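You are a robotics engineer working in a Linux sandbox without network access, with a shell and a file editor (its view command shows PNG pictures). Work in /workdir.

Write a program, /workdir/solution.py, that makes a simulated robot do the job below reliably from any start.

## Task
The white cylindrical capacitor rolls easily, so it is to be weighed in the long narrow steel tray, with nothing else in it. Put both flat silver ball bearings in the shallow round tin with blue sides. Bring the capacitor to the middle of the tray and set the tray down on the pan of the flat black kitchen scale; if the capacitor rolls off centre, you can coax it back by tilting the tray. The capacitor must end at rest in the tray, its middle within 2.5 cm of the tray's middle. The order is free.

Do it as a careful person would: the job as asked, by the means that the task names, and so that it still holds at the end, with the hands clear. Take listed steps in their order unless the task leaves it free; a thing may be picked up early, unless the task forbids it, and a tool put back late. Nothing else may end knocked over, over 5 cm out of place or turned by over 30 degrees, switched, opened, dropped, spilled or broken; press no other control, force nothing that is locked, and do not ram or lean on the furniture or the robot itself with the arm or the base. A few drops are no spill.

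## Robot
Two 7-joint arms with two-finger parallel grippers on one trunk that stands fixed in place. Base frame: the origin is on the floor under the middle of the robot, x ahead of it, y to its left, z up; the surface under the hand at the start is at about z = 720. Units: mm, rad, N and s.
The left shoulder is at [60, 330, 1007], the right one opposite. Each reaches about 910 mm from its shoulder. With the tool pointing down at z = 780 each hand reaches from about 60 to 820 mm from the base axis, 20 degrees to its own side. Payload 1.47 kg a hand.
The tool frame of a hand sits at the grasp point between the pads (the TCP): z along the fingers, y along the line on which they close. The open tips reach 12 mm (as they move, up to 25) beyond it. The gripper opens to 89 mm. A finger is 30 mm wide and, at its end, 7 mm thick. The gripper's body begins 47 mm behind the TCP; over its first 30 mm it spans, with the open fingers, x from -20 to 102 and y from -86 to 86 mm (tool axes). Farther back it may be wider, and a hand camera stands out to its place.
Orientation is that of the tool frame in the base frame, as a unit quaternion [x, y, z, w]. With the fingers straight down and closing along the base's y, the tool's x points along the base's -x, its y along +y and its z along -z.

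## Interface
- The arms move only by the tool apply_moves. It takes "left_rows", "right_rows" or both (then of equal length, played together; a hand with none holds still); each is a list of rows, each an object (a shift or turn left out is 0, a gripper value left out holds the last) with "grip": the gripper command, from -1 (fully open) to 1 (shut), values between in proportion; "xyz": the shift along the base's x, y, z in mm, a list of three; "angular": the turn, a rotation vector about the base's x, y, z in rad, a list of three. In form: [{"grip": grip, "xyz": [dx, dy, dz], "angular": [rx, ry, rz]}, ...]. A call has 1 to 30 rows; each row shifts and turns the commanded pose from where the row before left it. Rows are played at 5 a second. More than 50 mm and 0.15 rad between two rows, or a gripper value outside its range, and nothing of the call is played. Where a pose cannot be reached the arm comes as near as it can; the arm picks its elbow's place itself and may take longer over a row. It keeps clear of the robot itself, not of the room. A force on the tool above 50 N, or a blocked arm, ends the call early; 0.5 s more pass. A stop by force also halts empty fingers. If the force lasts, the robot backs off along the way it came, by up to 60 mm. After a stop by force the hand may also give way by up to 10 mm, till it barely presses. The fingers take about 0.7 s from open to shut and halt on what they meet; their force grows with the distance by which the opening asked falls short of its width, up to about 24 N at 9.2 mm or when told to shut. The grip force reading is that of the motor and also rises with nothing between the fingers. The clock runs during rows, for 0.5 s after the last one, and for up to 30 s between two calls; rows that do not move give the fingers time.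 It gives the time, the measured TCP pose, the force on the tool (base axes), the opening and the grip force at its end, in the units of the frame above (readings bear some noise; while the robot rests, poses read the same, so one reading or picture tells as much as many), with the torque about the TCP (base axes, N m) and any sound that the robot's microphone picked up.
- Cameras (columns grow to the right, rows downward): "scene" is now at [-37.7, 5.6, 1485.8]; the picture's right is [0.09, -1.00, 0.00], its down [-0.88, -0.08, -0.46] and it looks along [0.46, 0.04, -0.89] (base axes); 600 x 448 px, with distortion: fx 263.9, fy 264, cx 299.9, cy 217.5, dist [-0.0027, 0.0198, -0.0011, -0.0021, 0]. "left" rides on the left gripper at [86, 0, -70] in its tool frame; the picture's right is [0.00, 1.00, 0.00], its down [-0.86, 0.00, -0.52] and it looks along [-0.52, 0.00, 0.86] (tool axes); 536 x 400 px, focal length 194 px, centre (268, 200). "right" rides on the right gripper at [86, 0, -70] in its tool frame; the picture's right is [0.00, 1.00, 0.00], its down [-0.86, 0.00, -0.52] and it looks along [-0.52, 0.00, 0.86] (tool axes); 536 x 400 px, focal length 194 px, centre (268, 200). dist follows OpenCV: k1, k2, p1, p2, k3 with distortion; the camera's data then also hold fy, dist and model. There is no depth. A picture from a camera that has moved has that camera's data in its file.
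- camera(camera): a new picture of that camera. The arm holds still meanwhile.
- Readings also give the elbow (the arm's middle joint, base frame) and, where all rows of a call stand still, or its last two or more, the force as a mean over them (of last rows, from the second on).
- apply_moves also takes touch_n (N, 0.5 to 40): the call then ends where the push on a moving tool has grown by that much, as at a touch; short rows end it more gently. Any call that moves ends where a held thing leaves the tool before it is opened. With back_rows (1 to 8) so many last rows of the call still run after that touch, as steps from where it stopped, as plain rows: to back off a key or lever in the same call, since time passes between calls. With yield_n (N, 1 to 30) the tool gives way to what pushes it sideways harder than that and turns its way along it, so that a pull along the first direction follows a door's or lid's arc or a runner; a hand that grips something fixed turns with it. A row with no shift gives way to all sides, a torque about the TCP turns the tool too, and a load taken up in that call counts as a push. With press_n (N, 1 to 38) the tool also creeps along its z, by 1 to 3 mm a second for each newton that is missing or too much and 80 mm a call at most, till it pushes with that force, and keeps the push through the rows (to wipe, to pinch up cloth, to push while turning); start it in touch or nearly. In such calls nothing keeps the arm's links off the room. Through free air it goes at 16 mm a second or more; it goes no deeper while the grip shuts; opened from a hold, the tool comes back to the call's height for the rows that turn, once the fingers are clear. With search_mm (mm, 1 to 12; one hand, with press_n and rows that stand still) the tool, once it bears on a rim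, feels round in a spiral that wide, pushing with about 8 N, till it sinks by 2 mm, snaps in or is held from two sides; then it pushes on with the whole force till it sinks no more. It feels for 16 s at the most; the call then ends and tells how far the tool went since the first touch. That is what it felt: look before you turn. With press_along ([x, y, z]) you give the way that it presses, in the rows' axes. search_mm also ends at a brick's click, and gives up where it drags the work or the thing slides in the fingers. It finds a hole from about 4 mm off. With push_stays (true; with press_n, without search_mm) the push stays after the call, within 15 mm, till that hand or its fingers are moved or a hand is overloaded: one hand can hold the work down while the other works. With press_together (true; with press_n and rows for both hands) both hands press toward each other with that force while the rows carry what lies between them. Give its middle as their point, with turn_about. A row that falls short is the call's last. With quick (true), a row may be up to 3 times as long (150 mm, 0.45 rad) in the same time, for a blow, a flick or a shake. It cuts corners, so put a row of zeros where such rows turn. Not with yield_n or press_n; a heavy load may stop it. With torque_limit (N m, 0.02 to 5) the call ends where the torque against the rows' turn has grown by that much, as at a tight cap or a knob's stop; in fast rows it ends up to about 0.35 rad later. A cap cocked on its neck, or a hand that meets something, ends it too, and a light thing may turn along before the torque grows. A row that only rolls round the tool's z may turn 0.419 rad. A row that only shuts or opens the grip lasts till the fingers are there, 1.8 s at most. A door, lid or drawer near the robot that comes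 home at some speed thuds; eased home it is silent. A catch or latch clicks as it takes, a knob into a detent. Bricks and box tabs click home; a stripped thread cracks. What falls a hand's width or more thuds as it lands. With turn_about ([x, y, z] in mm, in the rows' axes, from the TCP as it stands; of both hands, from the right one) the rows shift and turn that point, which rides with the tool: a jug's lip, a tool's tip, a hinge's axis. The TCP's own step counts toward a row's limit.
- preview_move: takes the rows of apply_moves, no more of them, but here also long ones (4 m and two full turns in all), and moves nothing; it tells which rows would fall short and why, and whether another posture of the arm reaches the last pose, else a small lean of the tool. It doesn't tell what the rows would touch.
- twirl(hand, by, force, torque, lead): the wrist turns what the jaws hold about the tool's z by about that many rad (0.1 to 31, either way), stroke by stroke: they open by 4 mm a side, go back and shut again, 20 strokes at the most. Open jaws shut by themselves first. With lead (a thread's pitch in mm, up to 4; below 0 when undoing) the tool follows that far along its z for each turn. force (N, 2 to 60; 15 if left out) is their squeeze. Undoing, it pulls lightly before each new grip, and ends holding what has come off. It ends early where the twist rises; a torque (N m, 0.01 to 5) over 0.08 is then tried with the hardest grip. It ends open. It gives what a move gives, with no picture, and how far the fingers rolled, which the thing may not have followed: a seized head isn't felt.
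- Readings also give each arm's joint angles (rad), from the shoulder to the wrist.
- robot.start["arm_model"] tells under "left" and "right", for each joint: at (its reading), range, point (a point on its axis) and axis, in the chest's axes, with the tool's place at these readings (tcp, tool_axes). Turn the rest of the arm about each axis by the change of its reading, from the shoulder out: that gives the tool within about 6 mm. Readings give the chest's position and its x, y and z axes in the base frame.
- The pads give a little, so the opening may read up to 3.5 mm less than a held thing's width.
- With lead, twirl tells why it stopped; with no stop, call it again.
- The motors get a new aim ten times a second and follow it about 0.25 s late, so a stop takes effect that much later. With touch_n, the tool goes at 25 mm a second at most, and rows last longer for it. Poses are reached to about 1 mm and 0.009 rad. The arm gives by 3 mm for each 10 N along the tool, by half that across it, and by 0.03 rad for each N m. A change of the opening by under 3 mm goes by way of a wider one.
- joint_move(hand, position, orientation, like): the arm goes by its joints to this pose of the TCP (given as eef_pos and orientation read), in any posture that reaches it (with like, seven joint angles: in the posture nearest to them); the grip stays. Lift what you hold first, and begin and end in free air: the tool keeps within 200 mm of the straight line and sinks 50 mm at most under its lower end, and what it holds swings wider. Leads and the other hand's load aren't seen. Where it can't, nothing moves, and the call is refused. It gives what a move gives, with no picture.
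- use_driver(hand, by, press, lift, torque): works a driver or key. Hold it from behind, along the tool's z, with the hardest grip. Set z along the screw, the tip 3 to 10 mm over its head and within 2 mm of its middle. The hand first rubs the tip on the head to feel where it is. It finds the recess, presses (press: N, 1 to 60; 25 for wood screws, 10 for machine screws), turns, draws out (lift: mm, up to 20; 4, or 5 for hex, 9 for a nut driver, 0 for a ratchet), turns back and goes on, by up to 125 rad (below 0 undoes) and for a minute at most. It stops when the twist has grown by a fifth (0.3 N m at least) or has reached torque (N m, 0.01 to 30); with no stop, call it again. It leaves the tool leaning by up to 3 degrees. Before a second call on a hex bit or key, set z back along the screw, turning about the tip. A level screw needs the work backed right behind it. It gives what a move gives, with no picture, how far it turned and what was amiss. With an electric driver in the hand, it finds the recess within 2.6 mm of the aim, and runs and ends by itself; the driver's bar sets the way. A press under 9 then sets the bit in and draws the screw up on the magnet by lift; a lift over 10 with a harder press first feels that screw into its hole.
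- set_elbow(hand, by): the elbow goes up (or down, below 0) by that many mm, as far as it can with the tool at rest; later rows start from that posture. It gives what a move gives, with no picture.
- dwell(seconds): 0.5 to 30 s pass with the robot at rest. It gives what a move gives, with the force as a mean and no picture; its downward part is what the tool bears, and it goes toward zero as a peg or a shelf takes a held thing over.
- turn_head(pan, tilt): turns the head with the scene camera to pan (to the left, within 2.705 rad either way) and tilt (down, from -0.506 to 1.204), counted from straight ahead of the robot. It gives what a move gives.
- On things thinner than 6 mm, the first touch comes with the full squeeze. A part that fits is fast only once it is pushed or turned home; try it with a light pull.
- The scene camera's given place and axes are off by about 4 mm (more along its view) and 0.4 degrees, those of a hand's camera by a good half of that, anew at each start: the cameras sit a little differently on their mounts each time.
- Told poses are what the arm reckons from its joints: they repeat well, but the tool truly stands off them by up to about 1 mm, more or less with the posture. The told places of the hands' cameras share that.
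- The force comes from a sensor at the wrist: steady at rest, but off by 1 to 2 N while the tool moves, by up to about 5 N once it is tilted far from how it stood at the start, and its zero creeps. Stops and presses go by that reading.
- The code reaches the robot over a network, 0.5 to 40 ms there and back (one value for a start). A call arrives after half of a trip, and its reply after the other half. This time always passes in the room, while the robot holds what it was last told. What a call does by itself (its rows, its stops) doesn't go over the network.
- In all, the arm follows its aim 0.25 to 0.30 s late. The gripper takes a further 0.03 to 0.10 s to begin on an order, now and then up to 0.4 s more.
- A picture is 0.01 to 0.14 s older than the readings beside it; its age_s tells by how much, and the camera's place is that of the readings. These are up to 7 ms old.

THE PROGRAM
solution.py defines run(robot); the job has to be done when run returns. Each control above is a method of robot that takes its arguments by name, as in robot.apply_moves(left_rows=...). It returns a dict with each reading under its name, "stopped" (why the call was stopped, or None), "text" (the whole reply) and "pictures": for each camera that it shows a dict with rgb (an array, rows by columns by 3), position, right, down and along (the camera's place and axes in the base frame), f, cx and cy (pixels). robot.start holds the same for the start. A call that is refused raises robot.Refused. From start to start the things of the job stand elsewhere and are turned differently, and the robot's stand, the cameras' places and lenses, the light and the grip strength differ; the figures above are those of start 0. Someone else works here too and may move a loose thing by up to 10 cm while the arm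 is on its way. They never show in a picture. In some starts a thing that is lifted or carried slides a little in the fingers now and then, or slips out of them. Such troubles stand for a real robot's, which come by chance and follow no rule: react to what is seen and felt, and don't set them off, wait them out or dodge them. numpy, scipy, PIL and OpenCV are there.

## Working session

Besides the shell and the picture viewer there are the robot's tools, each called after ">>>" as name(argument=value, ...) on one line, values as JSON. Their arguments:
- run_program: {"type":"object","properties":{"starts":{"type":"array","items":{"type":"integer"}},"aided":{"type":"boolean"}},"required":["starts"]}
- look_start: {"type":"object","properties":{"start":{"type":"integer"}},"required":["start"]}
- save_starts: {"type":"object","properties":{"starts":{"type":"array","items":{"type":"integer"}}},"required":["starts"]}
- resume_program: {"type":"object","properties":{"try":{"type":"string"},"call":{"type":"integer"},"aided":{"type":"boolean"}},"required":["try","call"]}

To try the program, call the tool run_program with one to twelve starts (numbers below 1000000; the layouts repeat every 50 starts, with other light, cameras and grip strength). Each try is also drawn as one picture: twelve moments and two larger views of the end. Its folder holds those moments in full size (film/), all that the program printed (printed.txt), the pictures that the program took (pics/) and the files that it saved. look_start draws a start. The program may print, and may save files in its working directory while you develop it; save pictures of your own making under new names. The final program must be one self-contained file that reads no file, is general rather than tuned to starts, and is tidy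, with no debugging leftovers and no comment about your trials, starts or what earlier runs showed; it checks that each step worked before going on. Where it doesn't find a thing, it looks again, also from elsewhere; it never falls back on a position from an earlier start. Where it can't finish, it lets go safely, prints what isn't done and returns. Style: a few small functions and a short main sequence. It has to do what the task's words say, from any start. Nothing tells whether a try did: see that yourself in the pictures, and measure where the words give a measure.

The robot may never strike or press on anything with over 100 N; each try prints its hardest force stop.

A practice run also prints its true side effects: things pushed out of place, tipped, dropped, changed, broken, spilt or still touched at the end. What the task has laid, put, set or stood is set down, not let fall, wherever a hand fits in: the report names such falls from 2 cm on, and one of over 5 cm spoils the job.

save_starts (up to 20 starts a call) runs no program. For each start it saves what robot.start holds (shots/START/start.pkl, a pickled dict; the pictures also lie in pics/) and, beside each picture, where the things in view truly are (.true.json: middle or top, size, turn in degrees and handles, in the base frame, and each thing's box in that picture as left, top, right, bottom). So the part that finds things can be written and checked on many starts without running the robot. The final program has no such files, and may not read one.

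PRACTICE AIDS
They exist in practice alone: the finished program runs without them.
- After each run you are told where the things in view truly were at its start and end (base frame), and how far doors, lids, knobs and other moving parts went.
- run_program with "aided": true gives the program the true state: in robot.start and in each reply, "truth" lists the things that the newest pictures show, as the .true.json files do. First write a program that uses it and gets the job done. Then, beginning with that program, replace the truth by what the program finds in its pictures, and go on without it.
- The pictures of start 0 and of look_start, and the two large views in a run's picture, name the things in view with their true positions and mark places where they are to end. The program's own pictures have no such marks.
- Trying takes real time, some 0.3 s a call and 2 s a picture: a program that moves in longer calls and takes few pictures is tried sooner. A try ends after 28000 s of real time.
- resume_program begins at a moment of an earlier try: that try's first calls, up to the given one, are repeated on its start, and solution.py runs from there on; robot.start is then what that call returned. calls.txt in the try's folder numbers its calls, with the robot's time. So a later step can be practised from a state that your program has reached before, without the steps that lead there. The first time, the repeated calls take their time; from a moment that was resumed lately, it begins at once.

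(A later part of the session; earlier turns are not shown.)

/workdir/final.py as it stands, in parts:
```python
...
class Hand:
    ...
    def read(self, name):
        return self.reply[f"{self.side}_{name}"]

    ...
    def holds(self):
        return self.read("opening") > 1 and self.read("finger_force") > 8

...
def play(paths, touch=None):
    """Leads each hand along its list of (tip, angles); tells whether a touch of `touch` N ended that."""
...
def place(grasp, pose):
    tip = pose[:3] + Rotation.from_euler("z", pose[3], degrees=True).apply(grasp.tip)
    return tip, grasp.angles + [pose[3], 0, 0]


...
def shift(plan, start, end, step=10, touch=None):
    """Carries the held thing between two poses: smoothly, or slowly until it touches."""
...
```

```bash
cd /workdir; cut -c1-200 $(ls -d runs/* | tail -1)/log.txt | head -120
```

```text
survey t=0
      true 0 {'bearing': '[770,50,727,0,0] [770,-10,727,0,0]', 'tin': '[669,105,731,0,0]', 'capacitor': '[761,171,734,90,0]', 'tray': '[770,70,727,90,0]', 'scale': '[752,-220,738,0,0]'}
    search bearing #0+1 [771.5,54,720,0] err 4.3
  mount right [ 1.29 -1.03 -2.   -0.11  0.04 -0.16]
  mount left [ 0.64  1.1  -0.47  0.25  0.47 -0.51]
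    search tray #9+1 [771.5,68,720,-89.5] err 2.5
    search tray #10+1 [770.5,65.5,720,-89.5] err 4.5
    search tin #11+3 [669.5,105.5,720,0] err 0.7
    search tin #14+1 [669,106,720,0] err 1.0
    search scale #15+2 [751,-223.5,720,3.2] err 3.6
    search scale #17+1 [751.5,-216,720,0.8] err 4.0
bearings_in_tin t=93
    search tin #18+1 [669,105,720,0] err 0.0
    search tray #19+1 [770,71,720,90.5] err 1.0
    search bearing #20+1 [770.5,51.5,720,90.5] err 1.6
    confirm bearing #21 [770,50.5,720,0] err 0.5
  seize left [6,-2,7] [-15,15,-0] cost 15 dz -1.3 w 34.8 f 28.0
  TROUBLE bearings_in_tin Refused('row 6 steps farther than a row can; nothing moved')
let_go t=116
  release left [776.7,48.7,725.9] w 34.8 fz 0.6
bearings_in_tin t=124
      true 22 {'capacitor': '[758,171,734,90,0]'}
    search tin #22+1 [669,105.5,720,0] err 0.5
    search tray #23+1 [771.5,69.5,720,90.5] err 1.6
    search bearing #24+1 [770.5,49.5,720,90.5] err 0.7
    confirm bearing #25 [770.5,51,720,0] err 2.1
  seize left [6,-2,7] [-15,15,-0] cost 15 dz -1.4 w 34.3 f 27.8
  TROUBLE bearings_in_tin Refused('row 6 steps farther than a row can; nothing moved')
let_go t=143
  release left [777.5,49.3,726.3] w 34.3 fz 0.9
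bearings_in_tin t=150
    search tin #26+1 [669,106,720,0] err 1.0
    search tray #27+1 [770.5,71,720,90.5] err 1.1
    search bearing #28+1 [772.5,51.5,720,90.5] err 1.6
    confirm bearing #29 [771,50,720,0] err 1.0
  seize left [6,-2,7] [-15,15,-0] cost 15 dz -1.5 w 34.3 f 28.2
  TROUBLE bearings_in_tin Refused('row 6 steps farther than a row can; nothing moved')
let_go t=171
  release left [777.7,47.7,726.2] w 34.3 fz 0.9
bearings_in_tin t=178
    search tin #30+1 [669,106,720,0] err 1.0
    search tray #31+1 [770.5,71,720,90.5] err 1.1
    search bearing #32+1 [771.5,49,720,90.5] err 0.5
    confirm bearing #33 [772,50,720,0] err 1.0
  seize left [6,-2,7] [-15,15,-0] cost 15 dz -1.5 w 34.3 f 27.4
  TROUBLE bearings_in_tin Refused('row 6 steps farther than a row can; nothing moved')
let_go t=200
  release left [778.2,47.4,726.2] w 34.3 fz 0.7
bearings_in_tin t=208
    search tin #34+1 [669,106,720,0] err 1.0
    search tray #35+1 [770.5,71,720,90.5] err 1.1
    search bearing #36+1 [772.5,51.5,720,90.5] err 2.9
    confirm bearing #37 [771.5,48.5,720,0] err 0.7
  seize left [6,-2,7] [-15,15,-0] cost 15 dz -1.4 w 34.3 f 27.4
  TROUBLE bearings_in_tin Refused('row 6 steps farther than a row can; nothing moved')
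let_go t=229
  release left [777.9,46.2,726.1] w 34.3 fz 0.7
bearings_in_tin t=236
    search tin #38+1 [669,104.5,720,0] err 0.5
    search tray #39+1 [771,71.5,720,90.5] err 1.8
    search bearing #40+1 [771.5,47.5,720,90.5] err 0.7
    confirm bearing #41 [770.5,48,720,0] err 0.5
  seize left [6,-0,7] [-0,15,0] cost 16 dz -1.4 w 34.8 f 27.4
      true 42 {'bearing': '[638,53,760,0,0] [770,-10,727,0,0]'}
    confirm tin #42 [668.5,105.5,720,0] err 0.7
  release left [666.6,102.1,728.9] w 34.8 fz 1.3
bearings_in_tin t=269
      true 43 {'bearing': '[663,96,729,0,0] [770,-10,727,0,0]'}
    search tin #43+1 [669.5,106.5,720,0] err 1.6
  nudge left -121 728.5
bearings_in_tin t=284
      true 44 {'bearing': '[659,89,729,0,0] [770,-10,727,0,0]'}
    search tin #44+1 [669.5,106,720,0] err 1.1
    search tray #45+1 [772.5,72,720,90.5] err 3.2
    search bearing #46+1 [771,-8.5,720,90.5] err 1.8
    confirm bearing #47 [770.5,-8.5,720,0] err 1.6
  seize left [5,-3,8] [-30,21,-0] cost 21 dz -1.6 w 34.3 f 27.8
  TROUBLE bearings_in_tin Refused('row 6 steps farther than a row can; nothing moved')
let_go t=304
  release left [775.8,-11.5,727.5] w 34.3 fz 1.0
bearings_in_tin t=311
    search tin #48+1 [669,105,720,0] err 0.0
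    search tray #49+1 [770.5,71,720,90.5] err 1.1
    search bearing #50+1 [771,-8.5,720,90.5] err 1.1
    confirm bearing #51 [770,-7.5,720,0] err 1.5
  seize left [5,-3,8] [-30,21,-0] cost 21 dz -1.5 w 34.3 f 28.4
  TROUBLE bearings_in_tin Refused('row 8 steps farther than a row can; nothing moved')
let_go t=335
  release left [775.6,-10.5,727.6] w 34.3 fz 0.5
bearings_in_tin t=343
    search tin #52+1 [669,105,720,0] err 0.0
    search tray #53+1 [771.5,71.5,720,90.5] err 2.1
    search bearing #54+1 [771,-8,720,90.5] err 1.0
    confirm bearing #55 [769.5,-8,720,0] err 1.8
  seize left [5,-3,8] [-30,21,0] cost 21 dz -1.4 w 34.3 f 28.1
  TROUBLE bearings_in_tin Refused('row 8 steps farther than a row can; nothing moved')
let_go t=363
  release left [774.7,-11.1,727.8] w 34.3 fz 0.9
bearings_in_tin t=370
    search tin #56+1 [668.5,105,720,0] err 0.5
    search tray #57+1 [771.5,71,720,90.5] err 1.8
    search bearing #58+1 [771,-8.5,720,90.5] err 1.1
    confirm bearing #59 [769,-9,720,0] err 1.0
  seize left [5,-3,8] [-30,21,0] cost 21 dz -1.6 w 34.3 f 27.8
  TROUBLE bearings_in_tin Refused('row 7 steps farther than a row can; nothing moved')
let_go t=391
  release left [774.2,-12.7,727.4] w 34.3 fz 0.8
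bearings_in_tin t=398
    search tin #60+1 [669.5,105.5,720,0] err 0.7
    search tray #61+1 [771.5,72.5,720,90.5] err 2.9
    search bearing #62+1 [770.5,-9.5,720,90.5] err 2.1
    confirm bearing #63 [769.5,-10,720,0] err 1.1
  seize left [5,-3,8] [-30,21,-0] cost 21 dz -1.4 w 34.3 f 28.0
  TROUBLE bearings_in_tin Refused('row 8 steps farther than a row can; nothing moved')
let_go t=418
  release left [774.5,-13.2,727.6] w 34.3 fz 0.8
bearings_in_tin t=426
    search tin #64+1 [668.5,105.5,720,0] err 0.7
    search tray #65+1 [770.5,70.5,720,90.5] err 0.7
    search bearing #66+1 [770,-10.5,720,90.5] err 1.1
```

```bash
cd /workdir && cat final.py
```

```text
"""Put both ball bearings in the tin, and stand the tray on the scale with the capacitor in its middle.

Lengths are in mm, angles in degrees. A thing's pose is [x, y, height of its support, yaw]. A hand is placed by
its fingertips and by (heading, lean, roll): its camera lies toward the heading and its fingers lean that way.
"""
from collections import namedtuple
from contextlib import suppress
from itertools import product

import cv2
import numpy as np
from scipy.optimize import least_squares
from scipy.spatial.transform import Rotation

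TABLE, PAN, CLEAR = 720.0, 738.0, 815.0  # heights: table top, scale pan, free air
TIP, HOVER = 25.0, 75.0                  # from the TCP to the fingertips; from a grasp back to its last look
UP, LIFT = np.array([0, 0, 1.0]), np.array([0, 0, 1.0, 0])
FINGERS_DOWN = Rotation.from_euler("x", np.pi)
SCAN = [(740, 50), (700, -220), (520, 120), (720, 230), (480, -120), (480, 330), (680, -420)]


class Trouble(Exception):
    """A step went wrong; the hands let go and it is tried afresh."""


# ---------------------------------------------------------------- geometry

def way(angle):
    return np.array([np.cos(np.radians(angle)), np.sin(np.radians(angle)), 0.0])


def bearing_to(a, b):
    return np.degrees(np.arctan2(b[1] - a[1], b[0] - a[0]))


def nearest(angle, to, period=360):
    return to + (angle - to + period / 2) % period - period / 2


def gap(a, b):
    return np.hypot(a[0] - b[0], a[1] - b[1])


def at(point, *rest):
    return np.array([point[0], point[1], *rest], float)


def local(points, pose):
    """Coordinates along and across a thing."""
    return (points[..., :2] - pose[:2]) @ way(pose[3])[:2], (points[..., :2] - pose[:2]) @ way(pose[3] + 90)[:2]


def outside(u, v, a, b, r=0):
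    """Signed distance from a rectangle with half sides a, b and corner radius r."""
    du, dv = abs(u) - a + r, abs(v) - b + r
    return np.hypot(np.maximum(du, 0), np.maximum(dv, 0)) + np.minimum(np.maximum(du, dv), 0) - r


def attitude(angles):
    heading, lean, roll = angles
    return Rotation.from_euler("ZXY", [heading, roll, -lean], degrees=True) * FINGERS_DOWN


# ---------------------------------------------------------------- seeing

def line(distance, width=1.0):
    return np.exp(-(distance / width) ** 2 / 2)


def patch(*box):
    return np.clip(0.5 - outside(*box), 0, 1)


# How a thing looks from above: bright and dark marks by height over its support; u runs along it, v across.
# The tray has a tall wall at its -u end and only a low lip at the other; the scale's origin is its pan's middle.
Looks = namedtuple("Looks", "radius grain contrast yaw_step least_score marks")
LOOKS = {
    "tray": Looks(145, 2.5, 0.06, 2, 0.35, {
        14: lambda u, v: line(abs(v) - 44) * (abs(u) < 130) + line(u + 129) * (abs(v) < 44),
        8: lambda u, v: -line(u + 128, 1.5) * (abs(v) < 43),
        4: lambda u, v: line(u - 129) * (abs(v) < 43)}),
    "scale": Looks(155, 4, 0.1, 5, 0.32, {
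        18: lambda u, v: (patch(u - 104, v, 12.5, 31) + patch(u + 72, v, 3, 22) + patch(u - 106, v - 55, 7, 7, 7)
                          - 0.3 * patch(u - 18, v, 109, 85, 18))}),
    "tin": Looks(47, 2.5, 0.06, 0, 0.38, {22: lambda u, v: line(np.hypot(u, v) - 40.2)}),
    "bearing": Looks(22, 2.5, 0.08, 0, 0.42, {
        13: lambda u, v: line(np.hypot(u, v) - 16, 1.3) + line(np.hypot(u, v) - 9, 1.3)}),
}
OUTLINES = {"tray": (129, 44), "scale": (127, 85), "tin": (40, 40, 40), "bearing": (17, 17, 17), "capacitor": (30, 12)}


def top_view(pic, centre, half, res=1.0):
    """The level square round `centre` as from straight above, and which of its pixels are in sight."""
    rows, cols = np.indices(pic["rgb"].shape[:2])
    aside, finger = abs(cols - pic["cx"]), 0.8 * pic["opening"]
    gripper = (rows > 338) | (rows > 212) & (aside > finger - 8) & (aside < finger + 0.65 * (rows - 182))
    lens = np.array([[pic["f"], 0, pic["cx"]], [0, pic["f"], pic["cy"]], [0, 0, 1]])
    plane = np.c_[[res, 0, 0], [0, res, 0], centre - [half * res, half * res, 0] - pic["position"]]
    warp, size = lens @ pic["axes"] @ plane, (2 * half + 1, 2 * half + 1)
    rgb = cv2.warpPerspective(np.float32(pic["rgb"]), warp, size, borderMode=cv2.BORDER_REPLICATE,
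                              flags=cv2.WARP_INVERSE_MAP | cv2.INTER_LINEAR)
    return rgb, cv2.warpPerspective(np.uint8(~gripper), warp, size, flags=cv2.WARP_INVERSE_MAP) > 0


def relief(image, grain):
    image = np.float32(image)
    return cv2.GaussianBlur(image, (0, 0), 0.6) - cv2.GaussianBlur(image, (0, 0), grain)


def match(pic, looks, near, reach, turns, res=0.5, count=1):
    """The best (score, pose) of a thing's marks, up to `reach` from the pose `near` and turned by one of `turns`."""
    half, steps = int(looks.radius / res), int(reach / res)
    grid = np.dstack(np.meshgrid(*[np.arange(-half, half + 1) * res] * 2))
    scores, weights = np.zeros((len(turns), 2 * steps + 1, 2 * steps + 1), np.float32), np.zeros(len(turns))
    for height, marks in looks.marks.items():
        rgb, seen = top_view(pic, at(near, near[2] + height), half + steps, res)
        image = seen * np.tanh(relief(np.log(rgb.mean(2) + 15), looks.grain / res) / looks.contrast)
        for i, turn in enumerate(turns):
            pattern = relief(marks(*local(grid, at((0, 0), 0, near[3] + turn))), looks.grain / res)
            scores[i] += cv2.matchTemplate(image, pattern, cv2.TM_CCORR)
            weights[i] += abs(pattern).sum()
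    scores /= weights[:, None, None]
    best, found = scores.max(0), []
    for _ in range(count):
        _, score, _, (col, row) = cv2.minMaxLoc(best)
        found.append((score, near + [res * (col - steps), res * (row - steps), 0, turns[scores[:, row, col].argmax()]]))
        cv2.circle(best, (col, row), int(20 / res), -1, -1)
    return found


def white_rods(pic, near, reach):
    """Poses of the white blobs that have the capacitor's size at several levels of brightness."""
    half = int(reach + 45)
    rgb, seen = top_view(pic, at(near, near[2] + 14.5), half)
    white, rods = np.where(seen, cv2.medianBlur(rgb.min(2), 5), 255), []
    for level in np.geomspace(60, 245, 20):
        blobs = cv2.morphologyEx(np.uint8(white > level), cv2.MORPH_OPEN, np.ones((7, 7), np.uint8))
        for outline in cv2.findContours(blobs, cv2.RETR_EXTERNAL, cv2.CHAIN_APPROX_SIMPLE)[0]:
            middle, (a, b), yaw = cv2.minAreaRect(outline)
            if 45 < max(a, b) < 75 and 19 < min(a, b) < 36 and cv2.contourArea(outline) > 0.75 * a * b:
                rods.append(at(near[:2] + middle - half, near[2], yaw + 90 * (b > a)))
    groups = [[other for other in rods if gap(other, rod) < 10] for rod in rods]
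    return [group[1] for group in sorted(groups, key=len, reverse=True) if len(group) > 2]


def has_blue_side(pic, pose):
    rgb, seen = top_view(pic, at(pose, TABLE + 11), 48)
    blue = (rgb[..., 2] - rgb[..., 0]) / (rgb[..., 2] + rgb[..., 0] + 20)
    wall = abs(np.hypot(*np.mgrid[-48:49, -48:49]) - 41) < 7
    return np.sum(seen & wall & (blue > np.median(blue) + 0.15)) > 80


def find(pic, name, near, reach, swing=20, supports=None):
    """Poses of the things of that name round the pose `near`, the most certain first."""
    if name == "capacitor":
        return white_rods(pic, near, reach)
    looks, found = LOOKS[name], []
    turns = np.arange(-swing, swing + 1, looks.yaw_step) if looks.yaw_step else [0]
    fine = np.linspace(-0.75, 0.75, 7) * looks.yaw_step if looks.yaw_step else [0]
    res, count = (1.5, 1) if looks.yaw_step else (1.0, 4)
    for support in supports or [near[2]]:
        for _, rough in match(pic, looks, at(near, support, near[3]), reach, turns, res, count):
            found += match(pic, looks, rough, 3, fine)
    return [pose for score, pose in sorted(found, key=lambda f: -f[0]) if score > looks.least_score]


def remounted(pic, mount):
    """The picture with its camera shifted by mount[:3] and turned by mount[3:], in the camera's own axes."""
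    turn = Rotation.from_rotvec(mount[3:], degrees=True).as_matrix()
    return dict(pic, position=pic["position"] + mount[:3] @ pic["axes"], axes=turn.T @ pic["axes"])


# ---------------------------------------------------------------- moving

class Hand:
    def __init__(self, robot, side, sign):
        self.robot, self.side, self.reply, self.mount = robot, side, robot.start, np.zeros(6)
        self.shoulder, self.rest = np.array([60, 330 * sign, 1007.0]), np.array([450, 380 * sign, 950.0])
        self.tip, self.angles = self.measured(-180 * sign)

    def read(self, name):
        return self.reply[f"{self.side}_{name}"]

    def measured(self, about):
        turn = Rotation.from_quat(self.read("orientation"))
        heading, roll, pitch = (turn * FINGERS_DOWN).as_euler("ZXY", degrees=True)
        return self.read("eef_pos") + turn.apply([0, 0, TIP]), np.array([nearest(heading, about), -pitch, roll])

    def holds(self):
        return self.read("opening") > 1 and self.read("finger_force") > 8

    def outward(self, point):
        return bearing_to(self.shoulder, point)

    def reaches(self, tip, angles):
        axis = attitude(angles).apply(UP)
        wrist = tip - (247 + TIP) * axis - self.shoulder
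        along = wrist @ axis
        return (np.hypot(np.sqrt(wrist @ wrist - along ** 2) - 76, along) < 635
                and abs(angles[0] - self.outward(tip)) < 140)

    def rows(self, path):
        poses = [(tip - attitude(a).apply([0, 0, TIP]), attitude(a)) for tip, a in [(self.tip, self.angles)] + path]
        return [{"xyz": (q - p).tolist(), "angular": (after * before.inv()).as_rotvec().tolist()}
                for (p, before), (q, after) in zip(poses, poses[1:])]

    def settle(self, reply, tip, angles):
        """Takes in where the hand got to, so that the next rows make up for what it fell short."""
        self.reply = reply
        got_tip, got_angles = self.measured((self.angles[0] + angles[0]) / 2)
        share = 1 if reply["stopped"] or np.linalg.norm(got_tip - tip) > 3 else 0.4
        self.tip, self.angles = tip + share * (got_tip - tip), angles + share * (got_angles - angles)

    def move(self, tip, angles=None, step=30, touch=None):
        angles = self.angles if angles is None else np.array(angles, float)
        count = int(max(np.linalg.norm(tip - self.tip) / step, abs(angles - self.angles).sum() / 6.5)) + 2
        path = zip(np.linspace(self.tip, tip, count), np.linspace(self.angles, angles, count))
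        return play({self: list(path)[1:]}, touch)

    def travel(self, tip, angles):
        if self.tip[2] < CLEAR - 5:
            self.move(at(self.tip, CLEAR), step=15)
        self.move(tip, angles)

    def park(self):
        if np.linalg.norm(self.tip - self.rest) > 10:
            self.travel(at(self.tip, max(self.tip[2], CLEAR + 35)), None)
            self.move(self.rest, (0, 0, 0))

    def look(self):
        pic = self.robot.camera(camera=self.side)["pictures"][self.side]
        axes = np.array([pic["right"], pic["down"], pic["along"]])
        return remounted(dict(pic, axes=axes, opening=self.read("opening")), self.mount)

    def view(self, spot, height, heading):
        """A picture from as nearly above the spot as the arm reaches."""
        angles, tip = (heading, 25, 0), at(spot, TABLE + height) - (55 + 0.15 * height) * way(heading)
        for _ in range(20):
            if not self.reaches(tip, angles):
                tip -= 15 * way(self.outward(tip))
        self.travel(tip, angles)
        return self.look()


def play(paths, touch=None):
    """Leads each hand along its list of (tip, angles); tells whether a touch of `touch` N ended that."""
    robot, options = next(iter(paths)).robot, {"touch_n": touch} if touch else {}
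    for first in range(0, max(map(len, paths.values())), 30):
        part = {hand: path[first:first + 30] for hand, path in paths.items()}
        reply = robot.apply_moves(**{f"{hand.side}_rows": hand.rows(path) for hand, path in part.items()}, **options)
        for hand, path in part.items():
            hand.settle(reply, *path[-1])
        if reply["stopped"] and "as much as was asked" in reply["stopped"]:
            return True
        if reply["stopped"]:
            raise Trouble(reply["stopped"])
    return False


def grip(hands, opening):
    row = {"grip": float(np.clip(1 - opening / 44.4, -1, 1))}
    reply = next(iter(hands)).robot.apply_moves(**{f"{hand.side}_rows": [row] for hand in hands})
    for hand in hands:
        hand.reply = reply


# ---------------------------------------------------------------- keeping track of the things

class Bench:
    def __init__(self, robot):
        self.robot, self.known, self.doubted = robot, {}, None
        self.hands = self.left, self.right = Hand(robot, "left", 1), Hand(robot, "right", -1)

    def make_way(self, *working):
        for hand in self.hands:
            if hand not in working:
                hand.park()

    def view(self, spot, height, heading=None):
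        hand = self.left if spot[1] > -110 else self.right
        self.make_way(hand)
        outward = hand.outward(spot)
        self.picture = hand.view(spot, height, outward if heading is None else nearest(heading, outward, 180))
        return self.picture

    def search(self, name, near=None, fits=lambda pose: True):
        """Looks from above the pose `near`, then again from elsewhere, then all over the table."""
        supports = (TABLE, (TABLE + PAN) / 2, PAN) if name == "tray" else None
        yaw = self.known[name][3] if name in self.known else 0
        for height, turn in () if near is None else ((140, 90), (190, 50)):
            pic = self.view(near, height, near[3] + turn if name in ("tray", "capacitor") else None)
            if found := list(filter(fits, find(pic, name, near, 140, supports=supports))):
                return found
        for spot in SCAN:
            pic = self.view(spot, 240)
            found = find(pic, name, at(spot, TABLE, yaw), 260, 88 if name == "tray" else 178)
            if found := [pose for pose in found if fits(pose) and (name != "tin" or has_blue_side(pic, pose))]:
                return found
        raise Trouble(f"the {name} is nowhere to be seen")

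    def locate(self, name):
        """The thing's pose, from a picture that was taken above it."""
        for _ in range(4):
            before = self.known.get(name)
            pose = self.known[name] = self.search(name, before)[0]
            if before is not None and gap(pose, before) < 25:
                return pose
        raise Trouble(f"the {name} is not seen twice in one place")

    def confirm(self, hand, name, pose):
        """Checks from close by that the thing still lies there, unless a fresh search has just led back to it."""
        seen = [other for other in find(hand.look(), name, pose, 25, 6) if gap(other, pose) < 7]
        if seen:
            return seen[0]
        doubted, self.doubted = self.doubted, pose
        if doubted is None or gap(doubted, pose) > 4:
            raise Trouble(f"the {name} is no longer where it was")
        return pose

    def obstacles(self, *names):
        return [(name, self.known[name]) for name in names if name in self.known]


def calibrate(hand, marks):
    """Finds how the camera really sits, by making the bearings keep their places from view to view."""
    middle = np.mean(marks, axis=0)
    pictures = [hand.view(middle, height, hand.outward(middle) + turn)
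                for height, turn in ((110, -85), (230, 0), (110, 0), (110, 85))]
    sightings = [(i, pic, at(pose, TABLE + 13) - pic["position"]) for pic in pictures
                 for i, mark in enumerate(marks) for pose in find(pic, "bearing", mark, 14)[:1]]

    def misfit(x):
        errors = [x[:3] / 4, x[3:6] / 0.5, x[6:] / 30]
        for i, pic, ray in sightings:
            true = remounted(pic, x[:6])
            ray = pic["axes"] @ ray @ true["axes"]
            spot = true["position"] + ray * (TABLE + 13 - true["position"][2]) / ray[2]
            errors.append(spot[:2] - marks[i][:2] - x[6 + 2 * i:8 + 2 * i])
        return np.concatenate(errors)

    hand.mount = hand.mount + least_squares(misfit, np.zeros(6 + 2 * len(marks)), loss="soft_l1").x[:6]
    return pictures


# ---------------------------------------------------------------- grasping

# A grasp in the thing's own frame. A plan is a dict that gives each hand that takes part its grasp.
Grasp = namedtuple("Grasp", "cost tip angles")


def place(grasp, pose):
    tip = pose[:3] + Rotation.from_euler("z", pose[3], degrees=True).apply(grasp.tip)
    return tip, grasp.angles + [pose[3], 0, 0]


def backed_off(tip, angles, by=HOVER):
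    return tip - by * attitude(angles).apply(UP), angles


def fingertips(x, y, angles, edge, opening):
    """Where the tips go so that their lowest corner is on the thing's floor, up to `edge` short of (x, y)."""
    heading, lean, roll = angles
    corner = at((x, y), 3 + (opening / 2 + 7) * abs(way(roll)[1])) - min(edge, 15 - 0.3 * lean) * way(heading)
    return corner + attitude(angles).apply([15, 0, 0])


def crowding(tip, heading, opening, obstacles):
    """By how much the open fingers lack room among the obstacles."""
    outline = [(x, 3.5) for x in range(-15, 16, 5)] + [(-8, 10), (8, 10)]
    points = np.array([tip + x * way(heading) + side * (opening / 2 + y) * way(heading + 90)
                       for x, y in outline for side in (1, -1)])
    return sum(max(0, 6 - abs(outside(*local(points, pose), *OUTLINES[name])).min()) for name, pose in obstacles)


def best_grasp(hand, spots, poses, opening, obstacles, rolls=(0,), edge=15):
    """The least awkward grasp at one of the spots (x, y, heading, cost) that is in reach at all the poses."""
    options = []
    for (x, y, heading, cost), roll in product(spots, rolls):
        heading = nearest(heading, hand.outward(poses[0]) - poses[0][3])
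        for lean in range(0, 34, 3):
            angles = np.array([heading, lean, roll], float)
            grasp = Grasp(cost, fingertips(x, y, angles, edge, opening), angles)
            ends = [place(grasp, pose) for pose in poses]
            if all(hand.reaches(*end) and hand.reaches(*backed_off(*end)) for end in ends):
                tip, facing = ends[0][0], ends[0][1][0]
                cost += lean + 2 * abs(roll) + abs(facing - hand.outward(tip)) / 20
                options.append(grasp._replace(cost=cost + 10 * crowding(tip, facing, opening, obstacles)))
                break
    return min(options, key=lambda grasp: grasp.cost, default=None)


def best_plan(plans):
    feasible = [plan for plan in plans if all(plan.values())]
    return min(feasible, key=lambda plan: sum(grasp.cost for grasp in plan.values()), default=None)


def approach(bench, plan, name, pose, opening):
    bench.make_way(*plan)
    grip(plan, opening)
    for hand, grasp in plan.items():
        hand.travel(*backed_off(*place(grasp, pose)))
    seen = [bench.confirm(hand, name, pose) for hand in plan]
    return pose if name == "tray" else at(seen[0], *pose[2:])


def seize(plan, pose, width):
    """Feels down to the thing's floor, shuts the fingers, and checks what they hold by its width."""
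    for hand, grasp in plan.items():
        tip, angles = place(grasp, pose)
        hand.move(at(tip, min(hand.tip[2], tip[2] + 35)), angles, step=15)
        hand.move(tip - (pose[2] - TABLE + 5) * UP, angles, step=3, touch=3.5)
        hand.move(hand.tip + UP)
    grip(plan, 0)
    if not all(hand.holds() and abs(hand.read("opening") - width) < 4 for hand in plan):
        raise Trouble("the fingers missed")


def shift(plan, start, end, step=10, touch=None):
    """Carries the held thing between two poses: smoothly, or slowly until it touches."""
    shares = np.linspace(0, 1, int(max(np.linalg.norm((end - start)[:3]), 2 * abs(end[3] - start[3])) / step) + 4)[1:]
    shares = shares if touch else (1 - np.cos(np.pi * shares)) / 2
    paths = {}
    for hand, grasp in plan.items():
        lag = np.array([hand.tip, hand.angles]) - place(grasp, start)
        paths[hand] = [tuple(place(grasp, start + s * (end - start)) + (1 - s) * lag) for s in shares]
    play(paths, touch)
    if not all(hand.holds() for hand in plan):
        raise Trouble("the fingers lost their hold")
    return end


def release(hands):
    grip(hands, max(hand.read("opening") for hand in hands) + 5.5)
    play({hand: [backed_off(hand.tip, hand.angles, by) for by in (2, 6, 12, 20, 30, 42, 55)] for hand in hands})


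def set_down(plan, above, force):
    shift(plan, above, at(above, TABLE - 4, above[3]), step=2, touch=force)
    release(plan)


def let_go(bench):
    """Lowers whatever is still held until it rests, and gets the hands clear."""
    holding = [hand for hand in bench.hands if hand.holds()]
    for hand in holding:
        with suppress(Trouble):
            hand.move(at(hand.tip, TABLE), step=2, touch=4)
    for hand in holding:
        with suppress(Trouble):
            release([hand])


# ---------------------------------------------------------------- the job

def staging(bench):
    """A pose of the tray beside the scale, clear of the tin, in which both hands reach it well."""
    tray, scale, tin = (bench.known[name] for name in ("tray", "scale", "tin"))
    poses = [at(scale[:2] + (x, 290), TABLE, nearest(scale[3] + 90, tray[3], 180)) for x in range(-20, 90, 10)]
    return next((pose for pose in poses if outside(*local(tin, pose), *OUTLINES["tray"]) > 60), poses[-1])


def slide_tray(bench, contents):
    tray, goal = bench.locate("tray"), staging(bench)
    spots = [(x, y, heading, abs(x) / 5 + gap(tray[:3] + y * way(tray[3] + 90), (0, 0)) / 10)
             for x in (-50, 0, 50) for y in (44, -44) for heading in (0, 180)]
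    plan = best_plan({hand: best_grasp(hand, spots, [tray, goal], 16, contents + bench.obstacles("tin"),
                                       range(-9, 10, 3))} for hand in bench.hands)
    if not plan:
        raise Trouble("the tray is out of reach")
    seize(plan, approach(bench, plan, "tray", tray, 16), 2.5)
    bench.known["tray"] = shift(plan, tray, goal, step=7)
    release(plan)


def nudge(bench, hand, toward, height):
    """Pushes a bearing against the tin's wall with the shut fingers, as two lie flat only wall to wall."""
    tin, direction = bench.known["tin"], way(toward)
    bench.make_way(hand)
    grip([hand], 0)
    hand.travel(at(tin, 775) - 18 * direction, (nearest(toward + 90, hand.outward(tin), 180), 0, 0))
    if not hand.move(at(tin, height) - 18 * direction, step=4, touch=3):
        hand.move(at(tin, height) - 4 * direction, step=2)
        hand.move(at(tin, height + 2) - 9 * direction, step=3)
    hand.move(at(hand.tip, 775), step=8)


def lay_in_tin(bench, plan, above, inside):
    """Sets the held bearing down off the tin's middle, across from the one that is `inside` already."""
    (hand, grasp), tin = *plan.items(), bench.known["tin"]
    outward = hand.outward(tin)
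    across = nearest(bearing_to(tin, inside[0]), outward) if inside else outward + 80
    yaw = np.clip(across, outward - 130, outward + 130) - grasp.angles[0]
    before = shift(plan, above, at(tin[:3] - 60 * way(yaw + grasp.angles[0]), above[2], yaw), step=14)
    tin = bench.known["tin"] = bench.confirm(hand, "tin", tin)
    upright = np.minimum(grasp.angles, [np.inf, 9, 0])
    plan = {hand: Grasp(0, fingertips(0, 0, upright, 8, 47), upright)}
    set_down(plan, shift(plan, before, at(tin[:3] - 11 * way(across), above[2], yaw), step=8), 2.5)
    if inside:
        nudge(bench, hand, across + 180, TABLE + 17.5)


def bearings_in_tin(bench):
    tin = bench.locate("tin")
    inside = [pose for pose in find(bench.picture, "bearing", tin + 2 * LIFT, 30) if gap(pose, tin) < 26]
    if len(inside) == 2:
        return True
    if inside and gap(inside[0], tin) < 16:
        return nudge(bench, bench.left, bearing_to(tin, inside[0]), TABLE + 8.5)
    tray = bench.locate("tray")
    loose = bench.search("bearing", tray, lambda pose: gap(pose, tin) > 26)
    others = [("bearing", pose) for pose in loose] + [("capacitor", pose) for pose in white_rods(bench.picture, tray, 130)[:1]]
    bearing = at(loose[0], loose[0][2], 0)
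    spots = [(0, 0, heading, 0) for heading in range(0, 360, 15)]
    plan = best_plan({hand: best_grasp(hand, spots, [bearing], 47, others[1:] + bench.obstacles("tray", "tin", "scale"), edge=8)}
                     for hand in bench.hands if hand.reaches(at(tin, TABLE + 50), (hand.outward(tin), 0, 0)))
    if not plan:
        return slide_tray(bench, others)
    bearing = approach(bench, plan, "bearing", bearing, 47)
    seize(plan, bearing, 34.5)
    lay_in_tin(bench, plan, shift(plan, bearing, bearing + 31 * LIFT, step=6), inside)


def capacitor_in_middle(bench, within=12):
    tray, scale = bench.locate("tray"), bench.known["scale"]

    def off_display(pose):
        return outside(*local(pose - at(104 * way(scale[3]), 0, 0), scale), 15, 30) > 0

    rod = bench.known["capacitor"] = bench.search("capacitor", tray, off_display)[0]
    if gap(rod, tray) < within:
        bench.robot.dwell(seconds=2)
        return gap(rod, bench.search("capacitor", tray, off_display)[0]) < 3
    in_tray = outside(*local(rod, tray), *OUTLINES["tray"]) < 0
    rod[2] = tray[2] if in_tray else TABLE
    for goal in [tray] + [staging(bench)] * int(tray[2] > TABLE):
        goal = at(goal, goal[2], nearest(goal[3], rod[3], 180))
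        plan = best_plan({hand: best_grasp(hand, [(0, 0, 0, 0), (0, 0, 180, 0)], [rod, goal], 40, [], range(-12, 13, 3))}
                         for hand in bench.hands)
        if plan:
            break
    else:
        return slide_tray(bench, bench.obstacles("capacitor"))
    rod = approach(bench, plan, "capacitor", rod, 40)
    if in_tray:
        rod = roll_off_wall(plan, rod, tray)
    seize(plan, rod, 24.5)
    height = tray[2] + 6 if in_tray and gap(goal, tray) < 1 else tray[2] + 24
    above = shift(plan, rod, at(rod, height, rod[3]), step=4)
    set_down(plan, shift(plan, above, at(goal, height, goal[3]), step=8), 2)


def roll_off_wall(plan, rod, tray):
    """Rolls the capacitor to the tray's axis between open fingers held just above the walls."""
    (hand, grasp), = plan.items()
    centred = at(tray[:3] + np.clip(local(rod, tray)[0], -95, 105) * way(tray[3]), *rod[2:])
    hand.move(*place(grasp, rod + 35 * LIFT), step=15)
    hand.move(*place(grasp, rod + 13.5 * LIFT), step=3, touch=5)
    hand.move(*place(grasp, centred + 13.5 * LIFT), step=1.5)
    return centred


def plan_carry(bench, tray, goal):
    """One hand pinches the tall end wall, the other a long wall near the open end, so that the tray stays level."""
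    at_end, at_side = bench.hands[::-1] if way(tray[3])[1] > 0 else bench.hands
    ends = [(-129, y, heading, abs(y) / 2) for y in (-15, 0, 15) for heading in (90, -90)]
    sides = [(x, y, heading, (110 - x) / 5) for x in (70, 90, 110) for y in (44, -44) for heading in (0, 180)]
    obstacles = bench.obstacles("tin", "capacitor") + bench.obstacles("scale") * int(tray[2] == TABLE)
    return {hand: best_grasp(hand, spots, [tray, goal], 16, obstacles, (-3, 0, 3))
            for hand, spots in ((at_side, sides), (at_end, ends))}


def tray_on_scale(bench):
    scale, tray = bench.locate("scale"), bench.locate("tray")
    if gap(tray, scale) < 15:
        return True
    if not capacitor_in_middle(bench, within=45):
        return False
    tray, options = bench.known["tray"], []
    for skew in (0, 10, 20):
        goal = at(scale, PAN, nearest(scale[3] + 90, tray[3], 180) + skew)
        if plan := best_plan([plan_carry(bench, tray, goal)]):
            options.append((max(grasp.cost for grasp in plan.values()) + skew / 2, goal, plan))
    cost, goal, plan = min(options, key=lambda option: option[0], default=(np.inf, None, None))
    if not plan or cost > 30 and tray[2] == TABLE and gap(tray, staging(bench)) > 15:
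        return slide_tray(bench, bench.obstacles("capacitor"))
    seize(plan, approach(bench, plan, "tray", tray, 16), 2.5)
    height = (tray[2] + PAN) / 2 + 19
    above = shift(plan, tray, at(tray, height, tray[3]), step=3.5)
    above = shift(plan, above, at(goal, height, goal[3]), step=9)
    bench.known["tray"] = goal
    set_down(plan, above, 5)


def survey(bench):
    """Calibrates both hand cameras, finds the large things, and tells the tray's tall end from its open end."""
    bench.make_way()
    marks = bench.search("bearing")[:2]
    for hand in bench.right, bench.left:
        bench.make_way(hand)
        pictures = calibrate(hand, marks)
    tray = bench.locate("tray")
    bench.known["tray"] = max(tray, tray + [0, 0, 0, 180], key=lambda pose: sum(
        match(pic, LOOKS["tray"], pose, 12, [-1, 0, 1])[0][0] for pic in pictures + [bench.picture]))
    bench.locate("tin")
    bench.locate("scale")
    return True


def run(robot):
    """Each step looks first: it returns True if its goal holds, else it acts once and is called again."""
    bench = Bench(robot)
    steps = [survey] + [bearings_in_tin, tray_on_scale, capacitor_in_middle] * 2
    for _ in range(40):
        try:
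            if steps[0](bench):
                steps.pop(0)
        except (Trouble, robot.Refused) as trouble:
            print(f"{steps[0].__name__}: {trouble}")
            let_go(bench)
        if not steps:
            break
    with suppress(Trouble):
        bench.make_way()
    print("Not done or not checked: " + ", ".join(dict.fromkeys(step.__name__ for step in steps)) if steps else "Done.")
```

```bash
cd /workdir && cat dbg.py && ls && ls runs
```

```text
# ======== practice only
import pickle, time, traceback
SHOTS, LAST = [], {}
def log(*a):
    with open("log.txt", "a") as f: print(*a, file=f)
def fmt(p): return "[" + ",".join(f"{x:.1f}".rstrip("0").rstrip(".") for x in p) + "]"
NAMES = {"shallow liner tin": "tin", "new fan capacitor": "capacitor", "steel iron tray": "tray", "kitchen scale pan": "scale", "ball bearing": "bearing"}
TRUE, SHOWN, TAG = {}, {}, ["start"]
def _look(self):
    rep = self.robot.camera(camera=self.side); pic = rep["pictures"][self.side]
    SHOTS.append(dict(pic, tag=TAG[-1], cam=self.side, truth=rep.get("truth"), opening=self.read("opening"), mount=self.mount, tip=self.tip, angles=self.angles))
    new = {}
    for t in rep.get("truth") or []:
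        n = NAMES.get(t["name"])
        if n and ("centre" in t or n == "scale"): new.setdefault(n, []).append(np.array(t.get("centre", t.get("top")) + [t["yaw"] if n in ("tray", "capacitor") else 0, t.get("tilt", 0) if n != "capacitor" else 0]))
    ch = {k: v for k, v in new.items() if k not in SHOWN or len(v) == len(SHOWN[k]) and np.abs(np.array(v) - np.array(SHOWN[k])).max() > 2.5}
    if ch: log("      true", len(SHOTS) - 1, {k: " ".join(map(fmt, v)) for k, v in ch.items()})
    SHOWN.update(ch); TRUE.update(new)
    axes = np.array([pic["right"], pic["down"], pic["along"]])
    return remounted(dict(pic, axes=axes, opening=self.read("opening")), self.mount)
Hand.look = _look
def err(name, pose):
    return f" err {min(gap(t, pose) for t in TRUE[name]):.1f}" if name in TRUE else ""
_search = Bench.search
def search(self, name, near=None, fits=lambda p: True):
    TAG.append("search " + name); n = len(SHOTS); r = _search(self, name, near, fits)
    log("    search", name, f"#{n}+{len(SHOTS) - n}", fmt(r[0]) + err(name, r[0])); return r
Bench.search = search
_confirm = Bench.confirm
def confirm(self, hand, name, pose):
    TAG.append("confirm " + name); r = _confirm(self, hand, name, pose)
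    log("    confirm", name, f"#{len(SHOTS) - 1}", "UNSEEN" if r is pose else fmt(r) + err(name, r)); return r
Bench.confirm = confirm
_settle = Hand.settle
def settle(self, reply, tip, angles):
    _settle(self, reply, tip, angles)
    if not reply["stopped"] and np.linalg.norm(self.tip - tip) > 2.5: log("    SHORT", self.side, fmt(tip), fmt(angles), fmt(self.tip - tip))
Hand.settle = settle
def traced(name, before=None, after=None):
    f = globals()[name]
    def g(*a, **k):
        TAG.append(name)
        if before: log(before(*a, **k))
        try: r = f(*a, **k)
        except Exception as e:
            if name[0] != "_" and not getattr(e, "told", 0): log("  TROUBLE", name, repr(e)[:110]); e.told = 1
            raise
        if after: log(after(r, *a, **k))
        return r
    g.__name__ = name; globals()[name] = g
for n in ("survey", "bearings_in_tin", "tray_on_scale", "capacitor_in_middle", "slide_tray", "let_go"):
    traced(n, lambda b, *a, n=n, **k: f"{n} t={max(h.reply['time_s'] for h in b.hands):.0f}")
traced("nudge", lambda b, h, t, z: f"  nudge {h.side} {t:.0f} {z}")
traced("calibrate", None, lambda r, h, m: f"  mount {h.side} {np.round(h.mount, 2)}")
traced("seize", None, lambda r, plan, pose, w: "  seize " + "; ".join(f"{h.side} {fmt(g.tip.round())} {fmt(h.angles.round())} cost {g.cost:.0f} dz {h.tip[2] - place(g, pose)[0][2]:.1f} w {h.read('opening')} f {h.read('finger_force')}" for h, g in plan.items()))
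traced("release", lambda hs: "  release " + "; ".join(f"{h.side} {fmt(h.tip)} w {h.read('opening')} fz {h.read('wrist_force')[2]}" for h in hs))
_run = run
def run(robot):
    t = time.process_time()
    try: _run(robot)
    finally:
        pickle.dump(SHOTS, open("shots.pkl", "wb")); log("cpu", round(time.process_time() - t), "pictures", len(SHOTS))
a1.py
a1lib.py
a2.py
base.py
cal.pkl
crop.py
data.py
dbg.py
e1.py
e2.py
e3.py
e4.py
e5.py
e6.py
e7.py
ev.py
final.py
kin.py
mont.py
p1.py
pics
runs
sh.py
shots
solution.py
start0
t.py
truth.py
v
003_start0
004_start0
005_start10
006_start12
007_start1
007_start5
008_start5
009_start5
010_start5
011_start5
012_start1
012_start13
012_start16
012_start2
012_start22
012_start26
012_start3
012_start4
012_start6
012_start7
012_start8
012_start9
013_start1
```

```bash
cd /workdir && python3 - <<'E'
s=open('final.py').read()
old=s[s.index('def shift(plan'):s.index('    play(paths, touch)\n    if not all(hand.holds()')]
new='''def shift(plan, start, end, step=10, touch=None):
    """Carries the held thing between two poses: smoothly, or slowly until it touches."""
    lags = {hand: np.array([hand.tip, hand.angles]) - place(grasp, start) for hand, grasp in plan.items()}
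    turn = abs(end[3] - start[3]) + max(abs(lag[1]).sum() for lag in lags.values())
    shares = np.linspace(0, 1, int(max(np.linalg.norm((end - start)[:3]) / step, turn / min(step / 2, 5))) + 4)[1:]
    shares = shares if touch else (1 - np.cos(np.pi * shares)) / 2
    paths = {hand: [tuple(place(plan[hand], start + s * (end - start)) + (1 - s) * lag) for s in shares]
             for hand, lag in lags.items()}
'''
s=s.replace(old,new).replace("for _ in range(40):","for _ in range(24):")
open('final.py','w').write(s)
E
cat final.py dbg.py > solution.py
```

```text
(no output)
```

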